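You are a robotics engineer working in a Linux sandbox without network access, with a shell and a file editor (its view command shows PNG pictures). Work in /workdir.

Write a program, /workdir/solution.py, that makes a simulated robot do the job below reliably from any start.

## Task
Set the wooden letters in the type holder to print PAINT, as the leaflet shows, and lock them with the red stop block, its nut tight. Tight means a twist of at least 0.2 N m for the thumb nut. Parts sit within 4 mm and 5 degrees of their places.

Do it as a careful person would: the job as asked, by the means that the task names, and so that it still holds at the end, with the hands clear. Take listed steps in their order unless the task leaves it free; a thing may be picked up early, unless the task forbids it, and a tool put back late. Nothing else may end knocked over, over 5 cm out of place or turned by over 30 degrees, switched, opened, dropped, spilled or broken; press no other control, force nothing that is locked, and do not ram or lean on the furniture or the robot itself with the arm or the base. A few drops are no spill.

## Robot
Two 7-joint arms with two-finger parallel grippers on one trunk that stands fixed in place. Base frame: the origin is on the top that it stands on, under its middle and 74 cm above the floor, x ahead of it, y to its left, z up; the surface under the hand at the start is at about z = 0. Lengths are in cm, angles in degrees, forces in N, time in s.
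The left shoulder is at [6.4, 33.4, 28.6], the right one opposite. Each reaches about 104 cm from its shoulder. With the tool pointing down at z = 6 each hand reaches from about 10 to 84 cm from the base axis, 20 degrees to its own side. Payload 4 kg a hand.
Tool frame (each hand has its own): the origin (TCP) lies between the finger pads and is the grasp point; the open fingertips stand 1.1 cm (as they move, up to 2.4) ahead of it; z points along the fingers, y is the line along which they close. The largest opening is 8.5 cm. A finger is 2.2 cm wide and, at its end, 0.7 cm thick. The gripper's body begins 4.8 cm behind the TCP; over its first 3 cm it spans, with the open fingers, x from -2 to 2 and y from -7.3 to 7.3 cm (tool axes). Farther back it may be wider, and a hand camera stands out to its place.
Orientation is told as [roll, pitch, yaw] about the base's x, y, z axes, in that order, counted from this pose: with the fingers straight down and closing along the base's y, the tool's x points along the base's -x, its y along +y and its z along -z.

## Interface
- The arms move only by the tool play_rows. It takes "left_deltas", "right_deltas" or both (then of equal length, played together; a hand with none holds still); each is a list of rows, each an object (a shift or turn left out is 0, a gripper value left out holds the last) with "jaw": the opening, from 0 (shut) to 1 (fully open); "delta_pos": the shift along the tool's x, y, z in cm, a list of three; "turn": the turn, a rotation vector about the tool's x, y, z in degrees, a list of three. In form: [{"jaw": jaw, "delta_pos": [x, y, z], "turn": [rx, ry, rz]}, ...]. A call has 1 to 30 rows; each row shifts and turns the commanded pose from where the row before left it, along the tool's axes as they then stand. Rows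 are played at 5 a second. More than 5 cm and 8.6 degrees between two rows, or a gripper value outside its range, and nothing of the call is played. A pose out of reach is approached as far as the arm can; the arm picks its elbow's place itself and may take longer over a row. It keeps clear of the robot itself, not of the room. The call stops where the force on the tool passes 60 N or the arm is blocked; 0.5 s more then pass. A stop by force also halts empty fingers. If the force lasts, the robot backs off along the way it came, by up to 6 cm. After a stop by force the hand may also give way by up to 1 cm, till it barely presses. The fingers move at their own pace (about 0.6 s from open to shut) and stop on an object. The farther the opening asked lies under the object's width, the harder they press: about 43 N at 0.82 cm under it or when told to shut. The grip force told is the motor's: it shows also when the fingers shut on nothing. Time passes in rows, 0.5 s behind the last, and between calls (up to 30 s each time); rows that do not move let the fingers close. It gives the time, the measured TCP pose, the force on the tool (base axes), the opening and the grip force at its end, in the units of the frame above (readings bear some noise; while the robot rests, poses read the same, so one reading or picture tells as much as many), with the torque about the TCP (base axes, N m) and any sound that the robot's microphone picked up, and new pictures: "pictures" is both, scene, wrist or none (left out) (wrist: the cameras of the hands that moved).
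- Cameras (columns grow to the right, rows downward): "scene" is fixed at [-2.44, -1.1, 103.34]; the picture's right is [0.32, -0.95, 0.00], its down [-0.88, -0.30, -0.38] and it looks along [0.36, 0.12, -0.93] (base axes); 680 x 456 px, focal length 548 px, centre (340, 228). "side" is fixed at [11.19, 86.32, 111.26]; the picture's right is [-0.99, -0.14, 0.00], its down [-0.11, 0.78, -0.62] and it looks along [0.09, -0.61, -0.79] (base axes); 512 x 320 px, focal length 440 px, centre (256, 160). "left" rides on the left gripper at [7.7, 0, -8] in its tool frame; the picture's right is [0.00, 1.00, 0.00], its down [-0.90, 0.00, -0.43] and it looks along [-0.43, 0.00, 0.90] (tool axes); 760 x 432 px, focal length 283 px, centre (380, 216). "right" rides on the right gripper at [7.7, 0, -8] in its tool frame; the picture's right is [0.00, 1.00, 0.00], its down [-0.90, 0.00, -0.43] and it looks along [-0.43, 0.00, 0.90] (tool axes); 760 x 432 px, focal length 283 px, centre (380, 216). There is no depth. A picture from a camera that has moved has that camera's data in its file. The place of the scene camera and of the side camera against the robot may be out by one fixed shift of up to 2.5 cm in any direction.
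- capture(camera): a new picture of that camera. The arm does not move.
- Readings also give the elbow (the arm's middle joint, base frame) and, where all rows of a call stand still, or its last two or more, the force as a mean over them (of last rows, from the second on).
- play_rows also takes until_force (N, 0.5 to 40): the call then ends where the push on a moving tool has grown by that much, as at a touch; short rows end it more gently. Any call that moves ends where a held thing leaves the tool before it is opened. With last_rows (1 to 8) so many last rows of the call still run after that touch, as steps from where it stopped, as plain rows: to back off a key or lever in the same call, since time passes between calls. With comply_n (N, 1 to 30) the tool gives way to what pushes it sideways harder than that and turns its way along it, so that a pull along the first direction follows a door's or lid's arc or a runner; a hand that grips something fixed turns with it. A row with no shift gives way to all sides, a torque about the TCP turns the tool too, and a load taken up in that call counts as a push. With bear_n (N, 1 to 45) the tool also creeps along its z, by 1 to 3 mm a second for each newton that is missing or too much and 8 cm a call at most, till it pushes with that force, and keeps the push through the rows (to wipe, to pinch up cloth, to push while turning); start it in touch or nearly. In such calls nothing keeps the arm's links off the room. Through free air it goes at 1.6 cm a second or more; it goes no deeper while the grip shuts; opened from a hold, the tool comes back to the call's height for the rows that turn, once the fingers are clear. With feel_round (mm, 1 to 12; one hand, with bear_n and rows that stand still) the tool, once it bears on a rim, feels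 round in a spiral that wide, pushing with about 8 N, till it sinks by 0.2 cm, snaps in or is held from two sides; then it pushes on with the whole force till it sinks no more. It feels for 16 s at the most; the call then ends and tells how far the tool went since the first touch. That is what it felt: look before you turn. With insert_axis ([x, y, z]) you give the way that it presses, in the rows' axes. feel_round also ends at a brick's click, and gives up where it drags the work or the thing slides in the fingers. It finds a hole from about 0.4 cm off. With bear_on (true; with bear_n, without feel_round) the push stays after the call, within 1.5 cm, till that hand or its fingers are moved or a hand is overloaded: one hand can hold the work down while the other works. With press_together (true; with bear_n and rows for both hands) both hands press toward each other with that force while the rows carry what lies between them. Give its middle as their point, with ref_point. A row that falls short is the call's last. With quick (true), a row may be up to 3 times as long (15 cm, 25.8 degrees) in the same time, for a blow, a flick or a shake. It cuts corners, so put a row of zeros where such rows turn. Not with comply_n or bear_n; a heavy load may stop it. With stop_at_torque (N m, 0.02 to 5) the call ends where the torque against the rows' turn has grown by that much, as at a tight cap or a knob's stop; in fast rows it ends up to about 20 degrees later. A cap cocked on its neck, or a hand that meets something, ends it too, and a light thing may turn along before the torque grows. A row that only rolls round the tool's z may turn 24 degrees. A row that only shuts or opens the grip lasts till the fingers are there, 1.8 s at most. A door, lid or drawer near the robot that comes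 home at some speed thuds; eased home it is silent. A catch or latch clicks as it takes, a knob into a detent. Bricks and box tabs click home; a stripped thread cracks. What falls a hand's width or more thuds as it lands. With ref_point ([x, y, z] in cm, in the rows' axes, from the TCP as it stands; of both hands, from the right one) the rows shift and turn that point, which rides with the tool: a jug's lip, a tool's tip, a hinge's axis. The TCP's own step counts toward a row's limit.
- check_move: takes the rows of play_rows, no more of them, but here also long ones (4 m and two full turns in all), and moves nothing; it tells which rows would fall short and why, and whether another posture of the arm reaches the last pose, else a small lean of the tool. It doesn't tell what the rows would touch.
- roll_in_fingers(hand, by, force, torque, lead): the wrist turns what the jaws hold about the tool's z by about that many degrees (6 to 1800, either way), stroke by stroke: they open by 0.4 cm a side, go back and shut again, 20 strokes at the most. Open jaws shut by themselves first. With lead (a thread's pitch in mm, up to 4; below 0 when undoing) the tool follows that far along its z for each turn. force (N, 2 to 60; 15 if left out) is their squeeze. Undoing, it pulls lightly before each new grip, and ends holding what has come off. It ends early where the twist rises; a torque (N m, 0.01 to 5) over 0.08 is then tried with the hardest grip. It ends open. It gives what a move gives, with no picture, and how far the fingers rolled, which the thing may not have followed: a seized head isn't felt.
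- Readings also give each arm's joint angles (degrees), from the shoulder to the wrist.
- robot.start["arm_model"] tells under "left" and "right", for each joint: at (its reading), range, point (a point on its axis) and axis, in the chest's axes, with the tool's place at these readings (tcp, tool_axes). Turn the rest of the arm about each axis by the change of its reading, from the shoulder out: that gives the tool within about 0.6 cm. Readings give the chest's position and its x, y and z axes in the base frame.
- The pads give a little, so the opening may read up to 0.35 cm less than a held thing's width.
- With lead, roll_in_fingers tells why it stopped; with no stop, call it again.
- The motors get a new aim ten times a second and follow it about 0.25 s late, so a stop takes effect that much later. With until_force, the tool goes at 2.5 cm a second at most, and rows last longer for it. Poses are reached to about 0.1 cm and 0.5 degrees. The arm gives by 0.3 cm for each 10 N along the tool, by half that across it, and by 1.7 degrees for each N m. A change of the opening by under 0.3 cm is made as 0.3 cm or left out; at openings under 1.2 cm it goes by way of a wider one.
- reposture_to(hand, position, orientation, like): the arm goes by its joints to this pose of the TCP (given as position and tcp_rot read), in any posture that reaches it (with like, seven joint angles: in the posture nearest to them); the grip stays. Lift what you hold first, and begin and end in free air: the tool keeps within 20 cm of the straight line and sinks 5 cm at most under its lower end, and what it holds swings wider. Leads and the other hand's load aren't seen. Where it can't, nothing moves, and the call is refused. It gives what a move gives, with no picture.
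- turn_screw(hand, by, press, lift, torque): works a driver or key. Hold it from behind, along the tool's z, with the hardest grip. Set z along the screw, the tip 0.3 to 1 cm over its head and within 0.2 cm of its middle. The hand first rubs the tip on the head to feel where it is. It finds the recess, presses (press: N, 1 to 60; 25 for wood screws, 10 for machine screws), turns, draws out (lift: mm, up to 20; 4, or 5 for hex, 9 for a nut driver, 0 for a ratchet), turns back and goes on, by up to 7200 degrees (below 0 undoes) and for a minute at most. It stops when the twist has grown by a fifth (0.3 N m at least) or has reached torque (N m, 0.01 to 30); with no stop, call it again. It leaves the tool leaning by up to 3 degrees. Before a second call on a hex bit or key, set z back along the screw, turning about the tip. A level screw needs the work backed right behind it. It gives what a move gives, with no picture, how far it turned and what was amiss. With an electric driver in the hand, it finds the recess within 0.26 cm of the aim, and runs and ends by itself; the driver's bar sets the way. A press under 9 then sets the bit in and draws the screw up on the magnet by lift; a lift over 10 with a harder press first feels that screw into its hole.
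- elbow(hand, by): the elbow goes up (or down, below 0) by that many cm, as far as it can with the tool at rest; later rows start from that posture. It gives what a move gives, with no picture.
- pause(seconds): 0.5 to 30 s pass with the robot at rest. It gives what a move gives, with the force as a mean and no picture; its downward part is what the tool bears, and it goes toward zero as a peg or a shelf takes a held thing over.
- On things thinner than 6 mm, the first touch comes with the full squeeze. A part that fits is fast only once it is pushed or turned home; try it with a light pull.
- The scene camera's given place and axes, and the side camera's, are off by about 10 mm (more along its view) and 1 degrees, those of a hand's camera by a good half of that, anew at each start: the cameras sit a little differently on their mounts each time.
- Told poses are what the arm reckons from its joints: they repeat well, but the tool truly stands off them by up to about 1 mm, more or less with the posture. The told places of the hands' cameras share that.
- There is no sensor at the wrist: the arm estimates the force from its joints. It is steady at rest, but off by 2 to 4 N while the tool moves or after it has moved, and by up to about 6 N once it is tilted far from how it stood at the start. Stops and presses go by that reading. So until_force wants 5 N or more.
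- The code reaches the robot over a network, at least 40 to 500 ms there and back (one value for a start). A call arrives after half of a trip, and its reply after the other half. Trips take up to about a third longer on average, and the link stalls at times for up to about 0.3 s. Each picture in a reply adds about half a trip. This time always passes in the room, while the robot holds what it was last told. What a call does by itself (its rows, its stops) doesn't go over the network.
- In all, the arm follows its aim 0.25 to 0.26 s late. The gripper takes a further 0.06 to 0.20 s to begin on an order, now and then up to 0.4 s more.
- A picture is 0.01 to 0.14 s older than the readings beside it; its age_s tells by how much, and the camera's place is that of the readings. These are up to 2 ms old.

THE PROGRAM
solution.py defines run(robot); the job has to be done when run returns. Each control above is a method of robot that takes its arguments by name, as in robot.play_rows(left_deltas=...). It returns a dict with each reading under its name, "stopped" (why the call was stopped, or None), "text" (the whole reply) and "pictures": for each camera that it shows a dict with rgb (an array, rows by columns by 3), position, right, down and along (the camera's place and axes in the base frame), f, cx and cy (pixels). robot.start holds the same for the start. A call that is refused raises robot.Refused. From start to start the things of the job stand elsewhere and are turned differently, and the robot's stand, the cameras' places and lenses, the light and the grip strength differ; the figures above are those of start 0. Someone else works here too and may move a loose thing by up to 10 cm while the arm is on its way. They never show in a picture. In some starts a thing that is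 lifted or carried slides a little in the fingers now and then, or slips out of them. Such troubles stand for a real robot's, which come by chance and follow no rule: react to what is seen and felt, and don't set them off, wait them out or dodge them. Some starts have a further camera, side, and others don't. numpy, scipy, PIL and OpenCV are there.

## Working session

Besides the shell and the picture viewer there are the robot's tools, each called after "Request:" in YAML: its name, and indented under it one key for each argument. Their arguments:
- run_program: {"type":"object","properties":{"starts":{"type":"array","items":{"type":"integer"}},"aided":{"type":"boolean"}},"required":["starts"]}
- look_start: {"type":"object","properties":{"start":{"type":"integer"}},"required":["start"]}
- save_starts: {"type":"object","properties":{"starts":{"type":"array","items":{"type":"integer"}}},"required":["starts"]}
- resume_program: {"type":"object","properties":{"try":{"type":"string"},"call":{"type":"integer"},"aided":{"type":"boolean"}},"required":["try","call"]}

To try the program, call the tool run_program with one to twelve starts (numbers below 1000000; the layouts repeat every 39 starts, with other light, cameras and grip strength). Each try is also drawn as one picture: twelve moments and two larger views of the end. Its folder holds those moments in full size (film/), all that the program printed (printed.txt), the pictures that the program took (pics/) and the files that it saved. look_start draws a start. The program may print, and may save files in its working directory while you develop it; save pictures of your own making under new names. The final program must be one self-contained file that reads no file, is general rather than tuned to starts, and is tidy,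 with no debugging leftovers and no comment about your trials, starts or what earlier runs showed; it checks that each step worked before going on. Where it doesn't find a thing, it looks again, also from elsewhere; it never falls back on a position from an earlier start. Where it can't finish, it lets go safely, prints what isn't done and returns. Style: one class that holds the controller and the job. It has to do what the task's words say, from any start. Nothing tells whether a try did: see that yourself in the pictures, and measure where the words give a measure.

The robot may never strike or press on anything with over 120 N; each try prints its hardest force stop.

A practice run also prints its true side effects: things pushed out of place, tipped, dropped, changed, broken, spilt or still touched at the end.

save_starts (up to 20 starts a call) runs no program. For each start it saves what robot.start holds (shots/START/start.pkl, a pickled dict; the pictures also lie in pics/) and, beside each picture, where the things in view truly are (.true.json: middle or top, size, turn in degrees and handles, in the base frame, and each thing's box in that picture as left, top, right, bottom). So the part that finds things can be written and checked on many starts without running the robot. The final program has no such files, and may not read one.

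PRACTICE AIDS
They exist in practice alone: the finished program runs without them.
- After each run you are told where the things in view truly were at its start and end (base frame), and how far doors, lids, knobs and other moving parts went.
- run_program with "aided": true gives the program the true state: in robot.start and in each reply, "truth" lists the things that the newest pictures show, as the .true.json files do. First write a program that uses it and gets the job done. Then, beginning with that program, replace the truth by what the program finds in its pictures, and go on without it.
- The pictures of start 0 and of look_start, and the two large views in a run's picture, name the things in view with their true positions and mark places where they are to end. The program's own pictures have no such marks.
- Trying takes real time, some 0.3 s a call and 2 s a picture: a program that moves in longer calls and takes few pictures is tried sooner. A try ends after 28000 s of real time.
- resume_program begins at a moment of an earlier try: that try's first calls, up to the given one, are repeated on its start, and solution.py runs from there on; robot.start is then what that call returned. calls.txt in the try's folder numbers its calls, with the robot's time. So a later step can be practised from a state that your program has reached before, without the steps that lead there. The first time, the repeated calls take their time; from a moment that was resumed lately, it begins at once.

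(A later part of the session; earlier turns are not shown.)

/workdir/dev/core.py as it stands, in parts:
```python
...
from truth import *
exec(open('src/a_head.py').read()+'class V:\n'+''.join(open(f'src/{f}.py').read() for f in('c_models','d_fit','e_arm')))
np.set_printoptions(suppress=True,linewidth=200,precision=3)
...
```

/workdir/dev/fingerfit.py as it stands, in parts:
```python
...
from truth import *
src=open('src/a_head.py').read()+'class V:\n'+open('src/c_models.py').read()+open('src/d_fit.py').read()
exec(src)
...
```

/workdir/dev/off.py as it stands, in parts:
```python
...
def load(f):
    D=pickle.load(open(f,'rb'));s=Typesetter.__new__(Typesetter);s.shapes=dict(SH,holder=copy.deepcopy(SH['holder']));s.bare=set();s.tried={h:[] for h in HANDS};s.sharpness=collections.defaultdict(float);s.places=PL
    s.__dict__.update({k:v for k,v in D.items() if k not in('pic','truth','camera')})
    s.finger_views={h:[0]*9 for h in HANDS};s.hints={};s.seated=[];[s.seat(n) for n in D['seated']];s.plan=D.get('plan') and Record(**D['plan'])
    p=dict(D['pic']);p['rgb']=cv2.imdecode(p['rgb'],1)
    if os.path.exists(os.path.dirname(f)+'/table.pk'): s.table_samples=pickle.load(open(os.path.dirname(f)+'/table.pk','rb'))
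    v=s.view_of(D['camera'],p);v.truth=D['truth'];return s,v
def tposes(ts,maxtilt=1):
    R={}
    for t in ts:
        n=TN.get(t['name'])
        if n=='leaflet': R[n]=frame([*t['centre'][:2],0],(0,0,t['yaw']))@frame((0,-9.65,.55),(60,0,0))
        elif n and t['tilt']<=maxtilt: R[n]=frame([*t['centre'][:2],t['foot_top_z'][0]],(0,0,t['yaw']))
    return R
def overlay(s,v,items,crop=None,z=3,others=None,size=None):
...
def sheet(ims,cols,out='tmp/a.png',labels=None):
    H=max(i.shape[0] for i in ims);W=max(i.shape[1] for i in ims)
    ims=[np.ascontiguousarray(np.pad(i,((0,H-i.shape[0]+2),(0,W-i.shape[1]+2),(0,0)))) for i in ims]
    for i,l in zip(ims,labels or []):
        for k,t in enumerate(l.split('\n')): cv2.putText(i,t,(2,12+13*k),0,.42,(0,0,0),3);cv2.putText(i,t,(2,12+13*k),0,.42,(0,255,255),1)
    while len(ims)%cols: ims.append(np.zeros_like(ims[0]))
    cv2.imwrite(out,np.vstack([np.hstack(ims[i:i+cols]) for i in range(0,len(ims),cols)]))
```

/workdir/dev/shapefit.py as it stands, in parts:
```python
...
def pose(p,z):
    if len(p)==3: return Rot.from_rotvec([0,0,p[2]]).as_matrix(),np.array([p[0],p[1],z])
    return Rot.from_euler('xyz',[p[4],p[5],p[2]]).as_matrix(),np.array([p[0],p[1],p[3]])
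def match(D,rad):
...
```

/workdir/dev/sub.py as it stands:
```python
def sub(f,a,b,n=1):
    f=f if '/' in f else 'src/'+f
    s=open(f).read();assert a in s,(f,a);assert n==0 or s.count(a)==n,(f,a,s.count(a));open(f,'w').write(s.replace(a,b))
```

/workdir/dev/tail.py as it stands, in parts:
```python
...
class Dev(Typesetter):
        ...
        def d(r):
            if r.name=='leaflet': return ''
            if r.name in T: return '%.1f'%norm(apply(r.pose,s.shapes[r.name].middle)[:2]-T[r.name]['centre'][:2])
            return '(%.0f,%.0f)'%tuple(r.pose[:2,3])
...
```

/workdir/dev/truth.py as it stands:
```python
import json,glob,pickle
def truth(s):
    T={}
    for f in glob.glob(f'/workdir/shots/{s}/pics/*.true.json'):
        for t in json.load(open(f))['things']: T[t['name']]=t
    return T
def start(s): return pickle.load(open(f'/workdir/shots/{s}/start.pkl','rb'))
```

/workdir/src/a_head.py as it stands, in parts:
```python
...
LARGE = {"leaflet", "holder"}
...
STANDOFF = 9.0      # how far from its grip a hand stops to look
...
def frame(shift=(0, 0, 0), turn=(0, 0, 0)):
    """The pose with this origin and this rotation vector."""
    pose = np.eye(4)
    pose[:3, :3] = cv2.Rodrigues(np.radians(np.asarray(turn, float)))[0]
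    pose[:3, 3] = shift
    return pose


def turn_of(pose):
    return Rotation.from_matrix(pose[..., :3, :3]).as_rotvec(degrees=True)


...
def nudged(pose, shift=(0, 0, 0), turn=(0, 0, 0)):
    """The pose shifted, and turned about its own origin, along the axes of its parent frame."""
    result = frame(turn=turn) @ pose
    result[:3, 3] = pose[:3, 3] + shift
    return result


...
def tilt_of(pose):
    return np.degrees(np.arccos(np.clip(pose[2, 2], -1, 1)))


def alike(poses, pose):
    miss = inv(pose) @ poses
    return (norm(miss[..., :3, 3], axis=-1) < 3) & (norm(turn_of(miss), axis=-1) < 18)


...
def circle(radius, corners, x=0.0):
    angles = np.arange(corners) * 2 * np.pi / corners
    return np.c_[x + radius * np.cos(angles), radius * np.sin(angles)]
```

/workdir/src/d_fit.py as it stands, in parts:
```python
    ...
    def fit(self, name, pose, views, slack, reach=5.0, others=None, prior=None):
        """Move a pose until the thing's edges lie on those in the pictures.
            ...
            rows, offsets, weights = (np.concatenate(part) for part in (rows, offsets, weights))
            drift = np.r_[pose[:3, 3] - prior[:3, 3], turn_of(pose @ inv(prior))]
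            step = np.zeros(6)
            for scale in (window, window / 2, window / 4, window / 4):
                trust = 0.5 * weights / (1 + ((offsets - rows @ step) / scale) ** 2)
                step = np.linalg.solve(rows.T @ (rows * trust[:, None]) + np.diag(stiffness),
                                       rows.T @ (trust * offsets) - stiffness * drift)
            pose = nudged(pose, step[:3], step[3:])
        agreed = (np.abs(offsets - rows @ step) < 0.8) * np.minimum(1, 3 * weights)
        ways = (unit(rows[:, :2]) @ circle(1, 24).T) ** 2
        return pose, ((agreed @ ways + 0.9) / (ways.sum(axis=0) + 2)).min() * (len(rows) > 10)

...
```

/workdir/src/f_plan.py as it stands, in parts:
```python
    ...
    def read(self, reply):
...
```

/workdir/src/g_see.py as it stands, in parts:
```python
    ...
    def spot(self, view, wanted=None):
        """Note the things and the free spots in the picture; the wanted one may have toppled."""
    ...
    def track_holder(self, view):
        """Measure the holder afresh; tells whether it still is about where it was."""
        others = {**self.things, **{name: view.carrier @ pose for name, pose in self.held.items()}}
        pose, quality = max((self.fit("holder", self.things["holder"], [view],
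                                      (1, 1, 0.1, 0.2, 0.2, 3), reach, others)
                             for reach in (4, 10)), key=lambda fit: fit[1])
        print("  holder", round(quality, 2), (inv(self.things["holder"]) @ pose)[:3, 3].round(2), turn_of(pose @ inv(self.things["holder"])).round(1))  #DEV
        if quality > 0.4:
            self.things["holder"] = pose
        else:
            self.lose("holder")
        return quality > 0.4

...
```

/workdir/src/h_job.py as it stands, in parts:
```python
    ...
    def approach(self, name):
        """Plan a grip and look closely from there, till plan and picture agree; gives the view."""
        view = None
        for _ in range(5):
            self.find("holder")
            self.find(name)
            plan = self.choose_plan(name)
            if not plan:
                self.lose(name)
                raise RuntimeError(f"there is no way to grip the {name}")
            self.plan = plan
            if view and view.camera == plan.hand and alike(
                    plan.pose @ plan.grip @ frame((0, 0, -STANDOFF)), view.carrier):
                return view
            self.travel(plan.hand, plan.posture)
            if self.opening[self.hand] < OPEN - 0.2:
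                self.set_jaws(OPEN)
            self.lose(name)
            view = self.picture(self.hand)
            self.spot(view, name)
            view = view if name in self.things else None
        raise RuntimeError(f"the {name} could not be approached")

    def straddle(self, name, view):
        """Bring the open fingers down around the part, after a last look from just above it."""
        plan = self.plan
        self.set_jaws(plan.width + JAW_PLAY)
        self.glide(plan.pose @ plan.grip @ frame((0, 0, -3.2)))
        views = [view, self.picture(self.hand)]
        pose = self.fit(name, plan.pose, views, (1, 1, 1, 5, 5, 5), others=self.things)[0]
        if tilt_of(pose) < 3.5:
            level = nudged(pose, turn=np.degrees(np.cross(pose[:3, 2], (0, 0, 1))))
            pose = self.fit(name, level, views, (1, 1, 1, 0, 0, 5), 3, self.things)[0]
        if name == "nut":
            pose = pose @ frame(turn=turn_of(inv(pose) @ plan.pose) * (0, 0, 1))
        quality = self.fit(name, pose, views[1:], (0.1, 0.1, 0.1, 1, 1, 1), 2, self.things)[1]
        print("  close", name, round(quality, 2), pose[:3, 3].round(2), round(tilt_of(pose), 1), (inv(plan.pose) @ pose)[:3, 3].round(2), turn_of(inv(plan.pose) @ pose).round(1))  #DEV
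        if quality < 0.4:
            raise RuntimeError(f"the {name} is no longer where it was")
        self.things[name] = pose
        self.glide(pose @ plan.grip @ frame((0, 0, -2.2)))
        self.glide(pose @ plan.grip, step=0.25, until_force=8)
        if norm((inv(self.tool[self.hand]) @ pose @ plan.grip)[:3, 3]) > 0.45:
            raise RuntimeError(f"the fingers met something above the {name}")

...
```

Request:
run_program:
  starts: [0,1,2,3]
  aided: true

```text
start 0: the program ran to its end; ended at 573 s after 208 calls; force stops 0; side effects: none; picture: runs/010_start0/film.png
truly, at the start (base frame, cm): type holder middle [34.5, 4.6, 1.7], turned -104.0 degrees; letter t block middle [46.1, 42.5, 1.5], turned -28.0 degrees; letter n block middle [15.4, 38.0, 1.2], turned -170.0 degrees; letter i block middle [39.0, 23.8, 1.8], turned 49.0 degrees; letter a block middle [51.1, 33.9, 1.2], turned -105.0 degrees; letter p block middle [20.9, 19.9, 1.2], turned -178.0 degrees; stop block middle [35.2, -31.1, 1.5], turned -105.0 degrees; thumb nut middle [44.1, -15.4, 0.7], turned -163.0 degrees; poster type leaflet middle [58.9, 4.9, 13.3], turned -89.0 degrees; letter e block middle [39.4, 33.1, 1.8], turned -93.0 degrees; letter board middle [35.0, 31.5, 0.3], turned -90.0 degrees; letter l block middle [30.5, 28.9, 1.8], turned -92.0 degrees; stop block board middle [34.3, -24.7, 0.3], turned -81.0 degrees; purple painting shirt middle [37.0, 74.1, 0.6], its own corners (two of the hem, then the upper outer ends) [[20.3, 51.0, 0.8], [53.6, 51.0, 0.3], [62.1, 85.5, 0.3], [11.8, 85.5, 0.8]], the middle of its top edge [37.0, 94.4, 0.6], 100% lying open
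truly, at the end (base frame, cm): type holder middle [34.7, 4.9, 1.7], turned -104.0 degrees; letter t block middle [37.0, 13.9, 2.1], turned -104.0 degrees; letter n block middle [36.1, 10.4, 2.1], turned -104.0 degrees; letter i block middle [35.5, 7.9, 2.1], turned 76.0 degrees; letter a block middle [34.8, 5.2, 2.1], turned -104.0 degrees; letter p block middle [33.9, 1.8, 2.1], turned -104.0 degrees; stop block middle [32.8, -2.7, 1.8], turned -104.0 degrees; thumb nut middle [32.6, -3.7, 3.4], turned -126.0 degrees; letter e block middle [39.4, 33.1, 1.8], turned -93.0 degrees; pink rag middle [25.9, -69.7, 1.8], its own corners [[25.6, -73.3, 0.1], [30.3, -61.7, 0.3], [28.6, -64.4, 2.5], [19.4, -80.8, 0.1]], 29% lying open; letter board middle [35.0, 31.5, 0.3], turned -90.0 degrees; letter l block middle [30.5, 28.9, 1.8], turned -92.0 degrees; purple painting shirt middle [37.0, 74.1, 0.6], its own corners (two of the hem, then the upper outer ends) [[20.3, 51.0, 0.8], [53.6, 51.0, 0.3], [62.1, 85.5, 0.3], [11.8, 85.5, 0.8]], the middle of its top edge [37.0, 94.4, 0.6], 100% lying open; orange painting shirt middle [33.0, 74.1, 0.2], its own corners (two of the hem, then the upper outer ends) [[16.3, 51.0, 0.2], [49.6, 51.0, 0.2], [58.2, 85.6, 0.2], [7.7, 85.6, 0.3]], the middle of its top edge [33.0, 94.4, 0.2], 100% lying open; stop block board middle [34.3, -24.7, 0.3], turned -81.0 degrees
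nut could not be approached | nut could not be approached | PAINT is set and locked. cpu 74

start 1: the program ran to its end; ended at 544 s after 183 calls; force stops 0; side effects: none; picture: runs/010_start1/film.png
truly, at the start (base frame, cm): type holder middle [32.5, -7.1, 1.7], turned -83.0 degrees; letter t block middle [46.5, 36.4, 1.2], turned -152.0 degrees; letter n block middle [17.4, 2.9, 1.2], turned 43.0 degrees; letter i block middle [29.9, 38.0, 1.2], turned 148.0 degrees; letter a block middle [35.0, 31.0, 1.8], turned 66.0 degrees; letter p block middle [42.0, -6.6, 1.2], turned -92.0 degrees; stop block middle [42.6, -31.3, 1.2], turned -64.0 degrees; thumb nut middle [15.8, -23.0, 0.7], turned -158.0 degrees; poster type leaflet middle [58.9, -5.5, 13.3], turned -89.0 degrees; letter e block middle [40.0, 21.5, 1.8], turned -95.0 degrees; letter l block middle [30.9, 17.6, 1.8], turned -94.0 degrees; letter board middle [35.5, 20.1, 0.3], turned -92.0 degrees; stop block board middle [35.1, -35.1, 0.3], turned -94.0 degrees
truly, at the end (base frame, cm): type holder middle [32.6, -7.1, 1.7], turned -83.0 degrees; letter t block middle [31.5, 2.1, 2.1], turned -83.0 degrees; letter n block middle [31.9, -1.4, 2.1], turned 97.0 degrees; letter i block middle [32.2, -4.0, 2.1], turned 97.0 degrees; letter a block middle [32.6, -6.7, 2.1], turned -83.0 degrees; letter p block middle [33.0, -10.3, 2.1], turned -83.0 degrees; stop block middle [33.5, -14.9, 1.8], turned -83.0 degrees; thumb nut middle [33.6, -15.8, 3.4], turned -146.0 degrees; purple painting shirt middle [37.0, 64.1, 0.6], its own corners (two of the hem, then the upper outer ends) [[20.3, 41.0, 0.8], [53.6, 41.0, 0.3], [62.1, 75.5, 0.3], [11.8, 75.5, 0.8]], the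 middle of its top edge [37.0, 84.4, 0.6], 100% lying open; orange painting shirt middle [33.0, 64.1, 0.2], its own corners (two of the hem, then the upper outer ends) [[16.3, 41.0, 0.2], [49.6, 41.0, 0.2], [58.2, 75.6, 0.2], [7.7, 75.6, 0.3]], the middle of its top edge [33.0, 84.4, 0.2], 100% lying open; stop block board middle [35.1, -35.1, 0.3], turned -94.0 degrees
PAINT is set and locked. cpu 46

start 2: the program ran to its end; ended at 141 s after 41 calls; force stops 0; side effects: none; picture: runs/010_start2/film.png
truly, at the start (base frame, cm): type holder middle [32.9, -6.5, 1.7], turned -73.0 degrees; letter t block middle [31.2, 29.6, 1.8], turned 69.0 degrees; letter n block middle [23.5, 37.4, 1.2], turned 125.0 degrees; letter i block middle [45.0, 10.4, 1.6], turned 57.0 degrees; letter a block middle [24.0, 13.7, 1.5], turned 16.0 degrees; letter p block middle [47.4, 1.8, 1.2], turned -36.0 degrees; stop block middle [40.5, -44.7, 0.9], turned -138.0 degrees; thumb nut middle [45.3, -20.3, 0.7], turned 94.0 degrees; letter e block middle [39.4, 23.1, 1.8], turned -93.0 degrees; letter board middle [35.0, 21.5, 0.3], turned -90.0 degrees; poster type leaflet middle [61.5, -8.3, 13.3], turned -89.0 degrees; letter l block middle [30.5, 18.9, 1.8], turned -92.0 degrees; stop block board middle [35.0, -32.5, 0.3], turned -90.0 degrees
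truly, at the end (base frame, cm): type holder middle [32.9, -6.5, 1.7], turned -73.0 degrees; letter t block middle [30.3, 1.8, 2.1], turned -73.0 degrees; letter n block middle [23.5, 37.4, 1.2], turned 125.0 degrees; letter i block middle [45.0, 10.4, 1.6], turned 57.0 degrees; letter a block middle [24.0, 13.7, 1.5], turned 16.0 degrees; letter p block middle [47.4, 1.8, 1.2], turned -36.0 degrees; stop block middle [40.5, -44.7, 0.9], turned -138.0 degrees; thumb nut middle [45.3, -20.3, 0.7], turned 94.0 degrees; purple painting shirt middle [37.0, 64.1, 0.6], its own corners (two of the hem, then the upper outer ends) [[20.3, 41.0, 0.8], [53.6, 41.0, 0.3], [62.2, 75.5, 0.3], [11.8, 75.5, 0.8]], the middle of its top edge [37.0, 84.4, 0.6], 100% lying open; orange painting shirt middle [33.0, 64.1, 0.2], its own corners (two of the hem, then the upper outer ends) [[16.3, 41.0, 0.2], [49.7, 41.0, 0.2], [58.2, 75.6, 0.2], [7.8, 75.6, 0.3]], the middle of its top edge [33.0, 84.4, 0.2], 100% lying open; stop block board middle [35.0, -32.5, 0.3], turned -90.0 degrees; letter e block middle [39.4, 23.1, 1.8], turned -93.0 degrees
T isn't properly in the fingers | Setback: there is no way to grip the T | Setback: there is no way to grip the T | Setback: there is no way to grip the T | Setback: there is no way to grip the T | Setback: there is no way to grip the T | Setback: there is no way to grip the T | Setback: there is no way to grip the T | Setback: there is no way to grip the T | Setback: there is no way to grip the T | Setback: there is no way to grip the T | Setback: there is no way to grip the T | Not done: T, N, I, A, P, stop, nut not in place, the type is cpu 72

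start 3: the program ran to its end; ended at 562 s after 192 calls; force stops 0; side effects: none; picture: runs/010_start3/film.png
truly, at the start (base frame, cm): type holder middle [23.6, -2.1, 1.7], turned -105.0 degrees; letter t block middle [4.5, 17.9, 1.2], turned 164.0 degrees; letter n block middle [46.5, 37.6, 1.2], turned 155.0 degrees; letter i block middle [40.7, 30.9, 1.2], turned 115.0 degrees; letter a block middle [6.6, -8.0, 1.2], turned -59.0 degrees; letter p block middle [20.5, 36.0, 1.8], turned -169.0 degrees; stop block middle [33.4, -39.3, 0.9], turned 7.0 degrees; thumb nut middle [13.3, -15.1, 0.7], turned -130.0 degrees; poster type leaflet middle [49.8, 0.4, 13.3], turned -92.0 degrees; stop block board middle [24.8, -25.1, 0.3], turned -78.0 degrees; letter e block middle [29.4, 28.1, 1.8], turned -93.0 degrees; letter board middle [25.0, 26.5, 0.3], turned -90.0 degrees; letter l block middle [20.5, 23.9, 1.8], turned -92.0 degrees
truly, at the end (base frame, cm): type holder middle [23.6, -2.1, 1.7], turned -105.0 degrees; letter t block middle [26.0, 6.9, 2.1], turned -104.0 degrees; letter n block middle [25.1, 3.5, 2.1], turned 75.0 degrees; letter i block middle [24.4, 1.0, 2.1], turned 75.0 degrees; letter a block middle [23.7, -1.7, 2.1], turned -105.0 degrees; letter p block middle [22.8, -5.2, 2.1], turned -105.0 degrees; stop block middle [21.6, -9.6, 1.8], turned -105.0 degrees; thumb nut middle [21.4, -10.6, 3.4], turned -137.0 degrees; purple painting shirt middle [27.0, 69.1, 0.6], its own corners (two of the hem, then the upper outer ends) [[10.3, 46.0, 0.8], [43.6, 46.0, 0.3], [52.1, 80.5, 0.3], [1.8, 80.5, 0.8]], the middle of its top edge [27.0, 89.4, 0.6], 100% lying open; letter e block middle [29.4, 28.1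, 1.8], turned -93.0 degrees; orange painting shirt middle [23.0, 69.1, 0.2], its own corners (two of the hem, then the upper outer ends) [[6.3, 46.0, 0.2], [39.6, 46.0, 0.2], [48.2, 80.6, 0.2], [-2.3, 80.6, 0.3]], the middle of its top edge [23.0, 89.4, 0.2], 100% lying open
PAINT is set and locked. cpu 57
```

```bash
cd /workdir
grep -n '' runs/010_start2/log.txt | sed -n '28,62p' | cut -c1-190; echo; grep -A22 'plan nut' runs/010_start0/log.txt | head -30 | cut -c1-170
```

```text
28:#16 straddle/glide l 51.1 [31.16, 29.66, 3.85] [-0.2, 0.0, 69.1] F [0.2, 0.9, 1.2] w 5.72  
29:#17 take/set_jaws l 52.2 [31.14, 29.66, 3.85] [-0.2, -0.1, 69.1] F [0.4, 0.8, 1.2] w 4.8  
30:#18 take/rise/glide l 53.6 [31.16, 29.67, 9.36] [-0.1, 0.4, 69.2] F [-0.9, 0.4, -0.8] w 4.8  
31:#19 lower/carry/travel l 60.2 [32.84, 18.0, 8.07] [-1.0, -3.9, 180.0] F [0.5, 0.6, -0.7] w 4.8 [27, 25, -2, 126, 0, 32, -28] 
32:#20 lower/carry/travel l 66.5 [30.3, 1.92, 8.62] [0.0, -0.1, -72.9] F [-0.8, 1.3, -0.2] w 4.8 [71, 31, 26, 115, -22, 38, -137] 
33:#21 lower/aim/picture left
34:  held T 0.83 [0. 0. 0.] [-0.1 -1.   0.1]
35:  holder 0.74 [ 0.09 -0.05 -0.  ] [-0.  0.  0.]
36:#22 insert/lower/glide l 68.7 [30.46, 1.73, 5.71] [0.1, 0.5, -72.8] F [-0.1, 0.1, 0.4] w 4.8  
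37:#23 lower/aim/picture left
38:  held T 0.83 [ 0. -0.  0.] [-0.1  0.1  0.1]
39:  holder 0.73 [ 0.04 -0.   -0.01] [-0. -0. -0.]
40:#24 insert/glide l 69.9 [30.4, 1.76, 5.5] [-0.4, 1.1, -72.9] F [-0.3, -0.2, -0.1] w 4.8  
41:#25 insert/glide l 72.0 [30.42, 1.67, 5.11] [0.0, 0.9, -72.9] F [-0.2, 0.0, 0.8] w 4.32  stopped in row 7 (left hand): touch
42:Setback: the T isn't properly in the fingers
43:#26 recover/release/set_jaws l 73.4 [30.36, 1.66, 5.12] [0.0, 0.9, -72.9] F [-0.3, -0.2, 0.1] w 5.56  
44:#27 release/withdraw/glide l 75.1 [30.4, 1.63, 12.17] [0.0, 0.9, -72.9] F [0.0, 0.5, -1.0] w 5.56  
45:#28 find/look_at/travel l 78.2 [28.14, -1.12, 19.14] [-0.2, 25.5, -135.3] F [-0.4, 1.2, -1.4] w 5.56 [81, 28, 12, 98, 19, 67, -125] 
46:#29 find/look_at/picture left
47:  spot T 0.9 s leaflet: holder:0.1 A:0.2/t5 P:0.1 T:0.0 L:0.2 I:0.2 nut:0.3 missed ['N', 'stop', 'E']
48:  plan T 3.2 s None
49:Setback: there is no way to grip the T
50:#30 find/look_at/picture left
51:  spot T 0.9 s leaflet: holder:0.1 A:0.2/t5 P:0.1 T:0.0 L:0.2 I:0.2/t5 nut:0.3 missed ['N', 'stop', 'E']
52:  plan T 3.4 s None
53:Setback: there is no way to grip the T
54:#31 find/look_at/picture left
55:  spot T 1.5 s leaflet: holder:0.1 A:0.2/t5 P:0.1 T:0.0 L:0.2 I:0.2 nut:0.3 missed ['N', 'stop', 'E']
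56:  plan T 3.3 s None
57:Setback: there is no way to grip the T
58:#32 find/look_at/picture left
59:  spot T 1.1 s leaflet: holder:0.1 A:0.2/t5 T:0.0 P:0.1 L:0.2 I:0.2 nut:0.3 missed ['N', 'stop', 'E']
60:  plan T 3.5 s None
61:Setback: there is no way to grip the T
62:#33 find/look_at/picture left

  plan nut 1.3 s ('right', 340, np.float64(2.6), False)
#158 approach/travel r 296.9 [43.99, -15.18, 12.09] [0.5, -0.6, -119.8] F [0.7, 1.0, 0.6] w 5.76 [26, 28, 1, 107, 0, 44, 35] 
#159 approach/set_jaws r 298.1 [43.97, -15.16, 12.18] [0.5, -0.6, -120.2] F [-0.1, 0.2, 0.4] w 8.53  
#160 approach/picture right
  spot nut 0.8 s nut:0.0 missed ['holder', 'leaflet', 'E', 'L']
  plan nut 1.4 s ('right', 430, np.float64(2.6), False)
#161 approach/travel r 303.1 [44.03, -15.38, 11.95] [-0.1, 0.0, -149.9] F [1.7, 1.5, 0.7] w 8.53 [25, 28, 1, 108, -1, 44, 6] 
#162 approach/picture right
  spot nut 0.7 s nut:0.0 missed ['holder', 'leaflet', 'E', 'L']
  plan nut 1.1 s ('right', 414, np.float64(2.6), False)
#163 approach/travel r 307.6 [44.0, -15.36, 11.95] [0.5, 0.1, -120.0] F [-0.3, 1.6, 0.7] w 8.53 [24, 28, -1, 108, 1, 43, 34] 
#164 approach/picture right
  spot nut 0.9 s nut:0.0 missed ['holder', 'leaflet', 'E', 'L']
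  plan nut 1.4 s ('right', 431, np.float64(2.6), False)
#165 approach/travel r 312.6 [44.06, -15.4, 11.92] [0.0, 0.2, -150.1] F [1.3, 2.2, 2.6] w 8.53 [24, 28, 0, 108, 0, 44, 5] 
#166 approach/picture right
  spot nut 0.8 s nut:0.1 missed ['holder', 'leaflet', 'E', 'L']
  plan nut 1.3 s ('right', 416, np.float64(2.6), False)
#167 approach/travel r 317.4 [43.93, -15.38, 11.92] [0.5, 0.6, -120.2] F [-0.1, 1.3, 0.7] w 8.53 [24, 28, -1, 108, 1, 43, 34] 
#168 approach/picture right
  spot nut 0.8 s nut:0.0 missed ['holder', 'leaflet', 'E', 'L']
Setback: the nut could not be approached
  plan nut 1.1 s ('right', 439, np.float64(2.6), False)
#169 approach/travel r 320.6 [44.1, -15.51, 11.93] [-0.5, 0.3, -119.9] F [-0.2, 1.6, 0.0] w 8.53 [23, 29, -2, 108, 0, 44, 35] 
#170 approach/picture right
  spot nut 0.8 s nut:0.0 missed ['holder', 'leaflet', 'E', 'L']
  plan nut 1.3 s ('right', 431, np.float64(2.6), False)
#171 approach/travel r 325.4 [44.05, -15.47, 12.01] [-0.2, 0.2, -149.9] F [0.0, 2.4, 0.1] w 8.53 [24, 28, 0, 108, 0, 44, 6] 
#172 approach/picture right
  spot nut 0.7 s nut:0.0 missed ['holder', 'leaflet', 'E', 'L']
```

```bash
cd /workdir; cat > dev/q.py <<'E'
import sys,glob,re,numpy as np
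np.set_printoptions(precision=2,suppress=True,linewidth=200)
K={}
for a in sys.argv[1:]:
  for f in sorted(glob.glob(f'runs/{a}*/log.txt')):
    tag=f[5:-8].replace('_start','s');n=0
    for l in open(f):
        if l[0]=='#': n=l.split()[0];w=l.split()[1]
        m=re.match(r'  (held|holder|sits|close) (\w+ )?([\d.]+) (.*)',l)
        if m: K.setdefault(m[1]+('nut' if m[2]=='nut ' else ''),[]).append((float(m[3]),f'{tag}{n}{(m[2] or "").strip()}',[float(x) for x in re.findall(r'-?\d+\.?\d*',m[4])][-6:]))
for k,v in K.items():
    v.sort();X=np.array([x[2] for x in v])
    print(k,len(v),'med',v[len(v)//2][0],'low',*[f'{q}:{t}' for q,t,_ in v[:4]]);print('    min',X.min(0),'max',X.max(0),'mean',X.mean(0))
E
python dev/q.py 010; grep -hE 'insert/glide|slide_home' runs/010_start{0,1}/log.txt | awk '{$3="";$4="";print}' | sed 's/\[[^]]*\] F/F/;s/stopped in row//;s/(.* hand)//' | cut -c1-110 | head -50
```

```text
close 20 med 0.75 low 0.5:010s3#64I 0.58:010s0#100A 0.65:010s0#41N 0.65:010s0#56N
    min [-0.1  -0.08 -0.1  -1.8  -2.1  -0.3 ] max [0.16 0.04 0.29 0.9  2.9  0.4 ] mean [ 0.   -0.01  0.03 -0.26 -0.22  0.03]
held 38 med 0.82 low 0.58:010s3#136P 0.68:010s0#85I 0.68:010s1#68I 0.7:010s0#83I
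    min [-0.12 -0.01 -0.06 -0.1  -2.8  -0.1 ] max [0.08 0.01 0.44 0.1  1.6  0.2 ] mean [-0.   -0.    0.03  0.   -0.23 -0.  ]
holder 66 med 0.83 low 0.34:010s1#153 0.44:010s3#29 0.45:010s0#23 0.45:010s0#62
    min [-0.32 -0.26 -0.11 -0.1  -0.1  -0.2 ] max [0.26 0.24 0.09 0.1  0.1  0.6 ] mean [-0.01  0.01 -0.    0.01 -0.    0.02]
sits 18 med 0.83 low 0.55:010s0#94I 0.71:010s3#144P 0.72:010s3#58N 0.73:010s3#79I
    min [-0.03 -0.06 -0.    0.   -0.2  -0.3 ] max [ 0.07  0.03 -0.    0.    0.1   1.  ] mean [ 0.03 -0.    0.    0.    0.01  0.04]
closenut 3 med 0.86 low 0.84:010s3#173nut 0.86:010s1#147nut 0.92:010s0#189nut
    min [-0.1  -0.08 -0.19 -0.2  -0.    0.  ] max [ 0.01  0.03 -0.12  0.3   0.2   0.  ] mean [-0.03 -0.04 -0.16 -0.    0.1   0.  ]
heldnut 7 med 0.88 low 0.79:010s1#170nut 0.79:010s1#172nut 0.87:010s1#153nut 0.88:010s0#195nut
    min [-0.1  -0.01 -0.   -0.    0.    0.  ] max [ 0.   -0.    0.04 -0.    1.1   0.  ] mean [-0.04 -0.    0.01  0.    0.43  0.  ]
sitsnut 9 med 0.87 low 0.84:010s0#203nut 0.84:010s3#185nut 0.85:010s1#181nut 0.86:010s3#187nut
    min [-0.02 -0.02 -0.42 -0.1   0.    0.  ] max [ 0.24  0.14  0.   -0.    0.1   0.  ] mean [ 0.09  0.04 -0.15 -0.02  0.04  0.  ]
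#24 insert/glide   [36.63, 12.82, 5.43] F [2.2, 1.1, 0.5] w 4.8
#25 insert/glide   [36.69, 12.94, 4.06] F [0.7, 2.7, 2.1] w 4.8  11 : touch
#26 slide_home/glide   [36.85, 13.52, 4.12] F [0.7, 1.8, 0.3] w 4.8  11 : touch
#65 insert/glide   [35.9, 9.82, 5.52] F [-0.2, 2.1, 2.0] w 4.8
#66 insert/glide   [35.93, 9.79, 4.13] F [-1.3, 0.6, 6.1] w 4.8
#67 slide_home/glide   [36.07, 10.34, 4.1] F [-3.9, -6.1, 4.8] w 4.8
#68 slide_home/glide   [36.26, 10.62, 4.15] F [-2.9, -6.9, 2.5] w 4.8
#86 insert/glide   [35.35, 6.85, 5.66] F [0.8, 1.0, 1.8] w 4.8
#87 insert/glide   [35.31, 6.82, 4.81] F [0.9, -1.3, -1.1] w 4.8  10 : touch
#88 insert/glide   [35.36, 6.95, 4.81] F [0.5, 2.1, -0.4] w 4.8
#89 insert/glide   [35.33, 6.86, 4.74] F [-0.3, 2.4, 1.6] w 4.8
#90 insert/glide   [35.33, 6.85, 4.18] F [-4.9, 0.8, 5.1] w 4.8
#91 slide_home/glide   [35.45, 7.41, 4.18] F [-4.2, -2.6, 4.3] w 4.8
#110 insert/glide   [34.78, 4.86, 5.33] F [0.4, 2.1, -0.9] w 4.8
#111 insert/glide   [34.82, 4.8, 4.01] F [-0.4, 0.3, 3.9] w 4.8
#112 slide_home/glide   [34.95, 5.38, 4.01] F [-4.1, -3.9, 0.8] w 4.8
#132 insert/glide   [33.75, 1.02, 5.56] F [1.7, 1.5, 1.1] w 4.8
#133 insert/glide   [33.78, 1.02, 4.12] F [0.3, 1.8, 4.8] w 4.8
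#134 slide_home/glide   [33.87, 1.6, 4.11] F [0.6, -4.5, 4.0] w 4.8
#152 insert/glide   [32.76, -2.98, 7.07] F [-0.1, 0.1, 0.1] w 4.8
#153 insert/glide   [32.73, -3.15, 4.08] F [-0.1, 0.9, 5.7] w 4.8
#154 slide_home/glide   [32.78, -2.81, 4.08] F [0.2, -1.2, 3.3] w 4.8
#26 insert/glide   [31.62, 1.45, 5.92] F [0.8, 0.2, 0.1] w 4.8
#27 insert/glide   [31.61, 1.46, 4.59] F [-2.3, 1.3, 1.1] w 4.8
#28 slide_home/glide   [31.55, 2.31, 4.62] F [-3.2, -2.7, 0.5] w 4.8
#46 insert/glide   [32.0, -1.91, 5.52] F [-0.4, 0.2, 0.9] w 4.8
#47 insert/glide   [32.02, -1.83, 4.15] F [-2.0, 0.6, 3.1] w 4.8
#48 slide_home/glide   [32.0, -1.3, 4.16] F [-2.0, -4.6, 1.7] w 4.8
#69 insert/glide   [32.42, -5.1, 5.49] F [-0.1, 1.6, -0.1] w 4.8
#70 insert/glide   [32.42, -5.05, 4.76] F [0.4, 0.9, 1.0] w 4.8  9 : touch
#71 insert/glide   [32.43, -5.06, 4.73] F [-1.4, 1.0, 0.1] w 4.8
#72 insert/glide   [32.41, -5.1, 4.66] F [-1.9, 1.3, 2.0] w 4.8
#73 insert/glide   [32.44, -5.12, 4.12] F [-4.7, 0.3, 4.4] w 4.8
#74 slide_home/glide   [32.34, -4.5, 4.13] F [-1.8, -5.3, 1.1] w 4.8
#92 insert/glide   [32.65, -7.36, 5.55] F [0.4, 0.6, -0.4] w 4.8
#93 insert/glide   [32.66, -7.29, 4.13] F [0.2, -1.6, 3.2] w 4.8
#94 slide_home/glide   [32.6, -6.69, 4.18] F [-1.3, -6.6, 0.2] w 4.8
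#112 insert/glide   [33.08, -10.97, 5.51] F [0.1, -0.6, 0.5] w 4.8
#113 insert/glide   [33.1, -11.01, 4.14] F [-1.5, 0.4, 0.6] w 4.8
#114 slide_home/glide   [32.99, -10.27, 4.16] F [0.6, -4.9, -0.9] w 4.8
#133 insert/glide   [33.46, -15.08, 7.0] F [-0.5, -0.3, -1.6] w 4.8
#134 insert/glide   [33.5, -15.07, 4.2] F [-3.1, 0.0, 3.3] w 4.8
#135 slide_home/glide   [33.49, -14.87, 4.22] F [0.1, -6.5, 2.2] w 4.8
```

```bash
cd /workdir; cat > dev/show.py <<'E'
# show.py 010s1:153[:name,name] ...   overlays the believed poses (after re-tracking the holder)
exec(open('dev/off.py').read())
ims=[];L=[]
for a in sys.argv[1:]:
    p=a.split(':');r,st=p[0].split('s');f=[g for g in sorted(glob.glob(f'runs/{r}_start{st}/v*')) if int(os.path.basename(g)[1:].split('_')[0])<=int(p[1])][-1]
    s,v=load(f);N=p[2].split(',') if len(p)>2 else []
    if 'spot' in N:
        s.things={k:x for k,x in s.things.items() if k in LARGE};s.spot(v,N[-1]);N=list(s.things)
        for r in v.log:
            if r.name==p[2].split(',')[-1] and r.edges>.25: print(r.name,r.taken,r.pose[:3,3],*[f'{k[:3]} {getattr(r,k):.2f}' for k in('edges','colours','pattern','seen','resolution','score')],'tilt',round(tilt_of(r.pose)))
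    T={**s.things,**{n:v.carrier@x for n,x in s.held.items()}}
    if N==['holder']: T['holder']=s.fit('holder',T['holder'],[v],(1,1,.1,.2,.2,3),6,T)[0]
    im=overlay(s,v,[(n,T[n]) for n in N if n in T],z=2,others=T);k=.5 if len(sys.argv)>2 else .9
    ims.append(cv2.resize(im,None,fx=k,fy=k,interpolation=cv2.INTER_AREA));L.append(a)
sheet(ims,min(2,len(ims)),labels=L)
E
python dev/show.py 010s1:153:holder 010s3:29:holder 010s0:94:holder,I 010s3:64:I; grep -A22 '^#153' runs/010_start1/log.txt | cut -c1-130
```

```text
#153 lower/aim/picture left
  held nut 0.87 [-0.1  0.  -0. ] [ 0.   0.9 -0. ]
  holder 0.34 [-0.09  0.05  0.08] [-0.1  0.1  0.6]
#154 lower/rise/glide l 313.3 [33.47, -15.79, 15.03] [-0.2, -0.3, -173.4] F [0.8, 1.0, -0.9] w 2.56  
#155 find/look_at/travel l 316.0 [29.64, -7.15, 20.73] [0.2, 25.4, -179.5] F [0.3, 0.8, -1.5] w 2.56 [85, 23, 13, 104, 26, 49, -90
#156 find/look_at/picture left
  spot holder 0.7 s leaflet: E:0.5 L:0.5 missed ['holder', 'nut']
#157 lower/find/picture scene
  spot None 1.1 s leaflet: missed ['holder', 'nut', 'L', 'E']
#158 find/look_at/travel l 320.7 [29.05, -0.16, 30.71] [0.1, 25.4, -179.7] F [0.0, 0.4, -2.1] w 2.56 [84, 7, 12, 105, 26, 63, -83]
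#159 find/look_at/picture left
  spot holder 0.8 s leaflet: E:0.4 L:0.4 missed ['holder', 'nut']
#160 lower/find/picture scene
  spot None 1.4 s leaflet: L:25.0 missed ['holder', 'nut', 'E']
#161 find/look_at/travel l 327.9 [29.9, -20.1, 30.72] [0.0, 25.5, 135.3] F [-1.1, 1.2, -1.9] w 2.52 [74, 22, 3, 84, 12, 51, -32] 
#162 find/look_at/picture left
  spot holder 1.2 s leaflet: missed ['holder', 'nut']
#163 lower/find/picture scene
  spot None 1.4 s leaflet: L:(31,-4) missed ['holder', 'nut']
#164 find/look_at/travel l 334.0 [49.11, -0.14, 30.74] [0.1, 25.4, -179.9] F [0.5, 0.2, -0.5] w 2.52 [55, 20, 10, 87, 17, 56, -54]
#165 find/look_at/picture left
  spot holder 1.2 s leaflet: E:0.5 missed ['holder', 'nut', 'L']
#166 lower/find/picture scene
```

View /workdir/tmp/a.png

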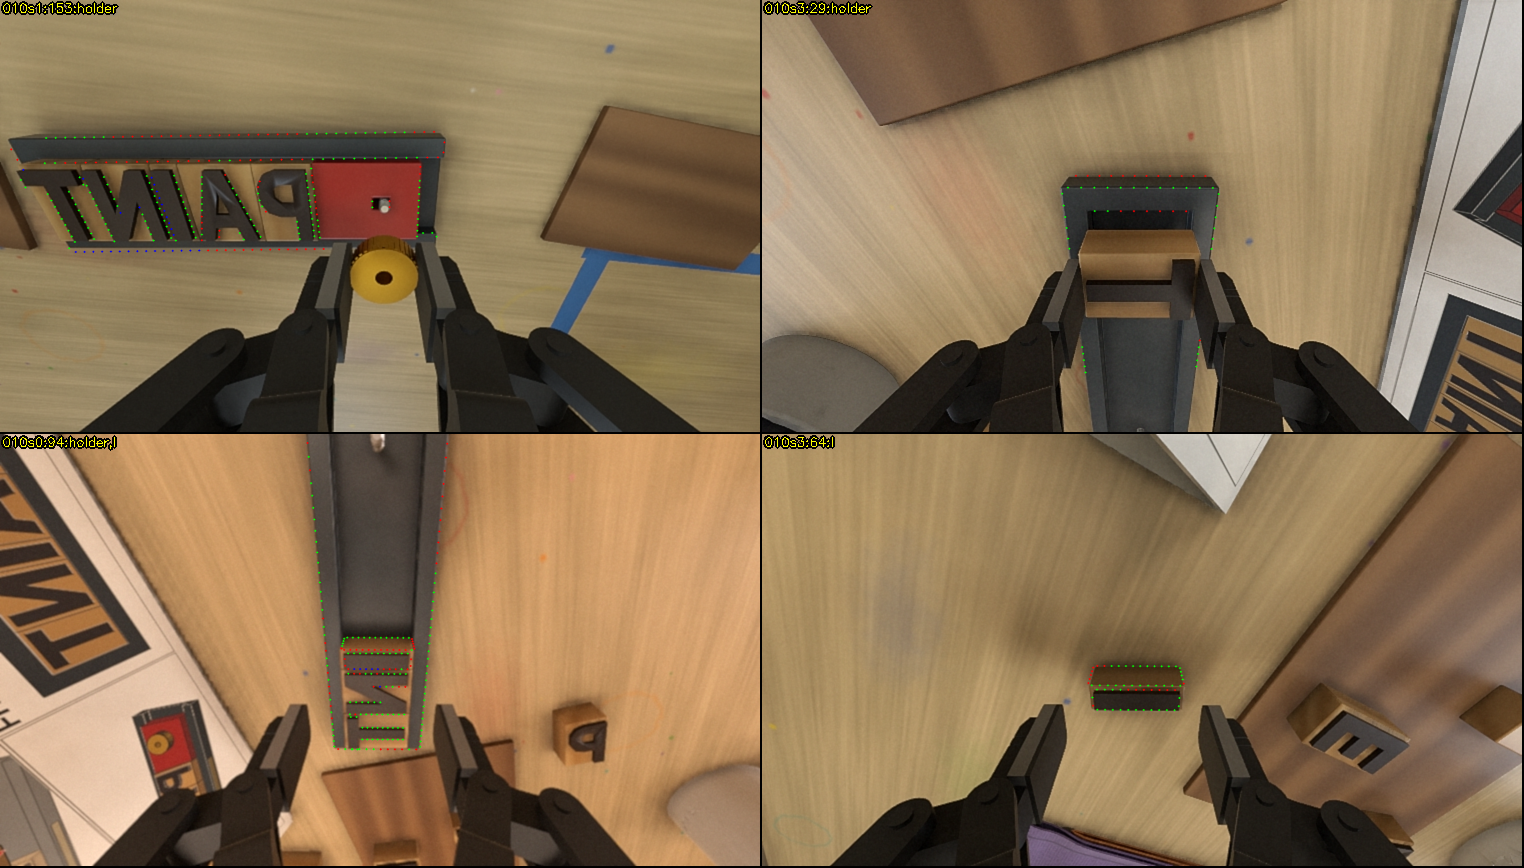

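```bash
cd /workdir; python - <<'E'
exec(open('dev/sub.py').read())
sub('d_fit.py','''        agreed = (np.abs(offsets - rows @ step) < 0.8) * np.minimum(1, 3 * weights)''','''        tolerance = 0.6 + 0.035 * norm(rows[:, :3], axis=1)
        agreed = (np.abs(offsets - rows @ step) < tolerance) * np.minimum(1, 3 * weights)''')
sub('a_head.py','''def alike(poses, pose):
    miss = inv(pose) @ poses
    return (norm(miss[..., :3, 3], axis=-1) < 3) & (norm(turn_of(miss), axis=-1) < 18)
''','''def levelled(pose):
    return frame(pose[:3, 3], (0, 0, np.degrees(np.arctan2(pose[1, 0], pose[0, 0]))))


def alike(poses, pose, angle=18):
    miss = inv(pose) @ poses
    return (norm(miss[..., :3, 3], axis=-1) < 3) & (norm(turn_of(miss), axis=-1) < angle)
''')
sub('h_job.py','''            level = nudged(pose, turn=np.degrees(np.cross(pose[:3, 2], (0, 0, 1))))
            pose = self.fit(name, level,''','''            pose = self.fit(name, levelled(pose),''')
sub('g_see.py','''        pose, quality = max((self.fit("holder", self.things["holder"], [view],
                                      (1, 1, 0.1, 0.2, 0.2, 3), reach, others)
                             for reach in (4, 10)), key=lambda fit: fit[1])
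''','''        guess = levelled(self.things["holder"])
        guess[2, 3] = 0
        fits = [self.fit("holder", guess @ frame((x, y, 0)), [view], (1, 1, 0.1, 0.3, 0.3, 2), 4,
                         others, prior=guess) for x, y in [(0, 0), *circle(0.3, 4)]]
        pose, quality = max(fits, key=lambda fit: fit[1] - 0.2 * norm(fit[0] - guess))
''')
sub('h_job.py','''            if view and view.camera == plan.hand and alike(
                    plan.pose @ plan.grip @ frame((0, 0, -STANDOFF)), view.carrier):
                return view''','''            if (view and view.camera == plan.hand
                    and alike(plan.pose @ plan.grip @ frame((0, 0, -STANDOFF)), view.carrier, 35)
                    and abs(plan.posture[6] - self.joints[plan.hand][6]) < 120):
                return view''')
E
cat > tmp/t2.py <<'E'
exec(open('dev/off.py').read())
import io,contextlib
R=[]
for r in sys.argv[1:]:
  log=open(r+'/log.txt').read()
  for f in sorted(glob.glob(r+'/v*')):
    k=int(os.path.basename(f)[1:4]);l=[x for x in log.split('\n') if x.startswith(f'#{k} ')]
    if not l or not('aim/' in l[0] or l[0].split()[1]=='picture' or 'inspect' in l[0] or 'tighten' in l[0]): continue
    s,v=load(f);h=s.things['holder']
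    with contextlib.redirect_stdout(b:=io.StringIO()): ok=s.track_holder(v)
    T=tposes(v.truth).get('holder');P=s.things.get('holder',h)
    if T is not None: R.append([float(b.getvalue().split()[1]),tilt_of(h),h[2,3],*(inv(T)@P)[:3,3],*turn_of(inv(T)@P)])
    if R[-1][0]<.55: print(f[5:],np.array(R[-1]))
R=np.array(R);print(len(R),R.min(0),R.max(0),R.mean(0),R.std(0),sep='\n')
E
python tmp/t2.py runs/010*; python dev/show.py 010s1:156:spot,holder 010s1:159:spot,holder 010s1:162:spot,holder 010s1:160:spot,holder
```

```text
010_start0/v021_left.pkl [ 0.46  0.01 -0.04 -0.04  0.2  -0.06 -0.    0.06  0.2 ]
010_start0/v023_left.pkl [ 0.46  0.04 -0.07 -0.03  0.19 -0.06  0.03  0.03  0.13]
010_start0/v062_left.pkl [ 0.45  0.11  0.07  0.03  0.23 -0.07 -0.    0.09  0.16]
010_start3/v050_left.pkl [ 0.45  0.06 -0.03  0.17  0.14 -0.08 -0.01  0.09  0.3 ]
72
[ 0.45  0.01 -0.11 -0.59 -0.14 -0.09 -0.11 -0.1  -0.66]
[0.98 0.38 0.07 0.18 0.26 0.05 0.16 0.25 0.35]
[ 0.86  0.18 -0.04 -0.05  0.07 -0.04  0.01  0.07 -0.1 ]
[0.13 0.11 0.04 0.12 0.1  0.04 0.05 0.08 0.27]
```

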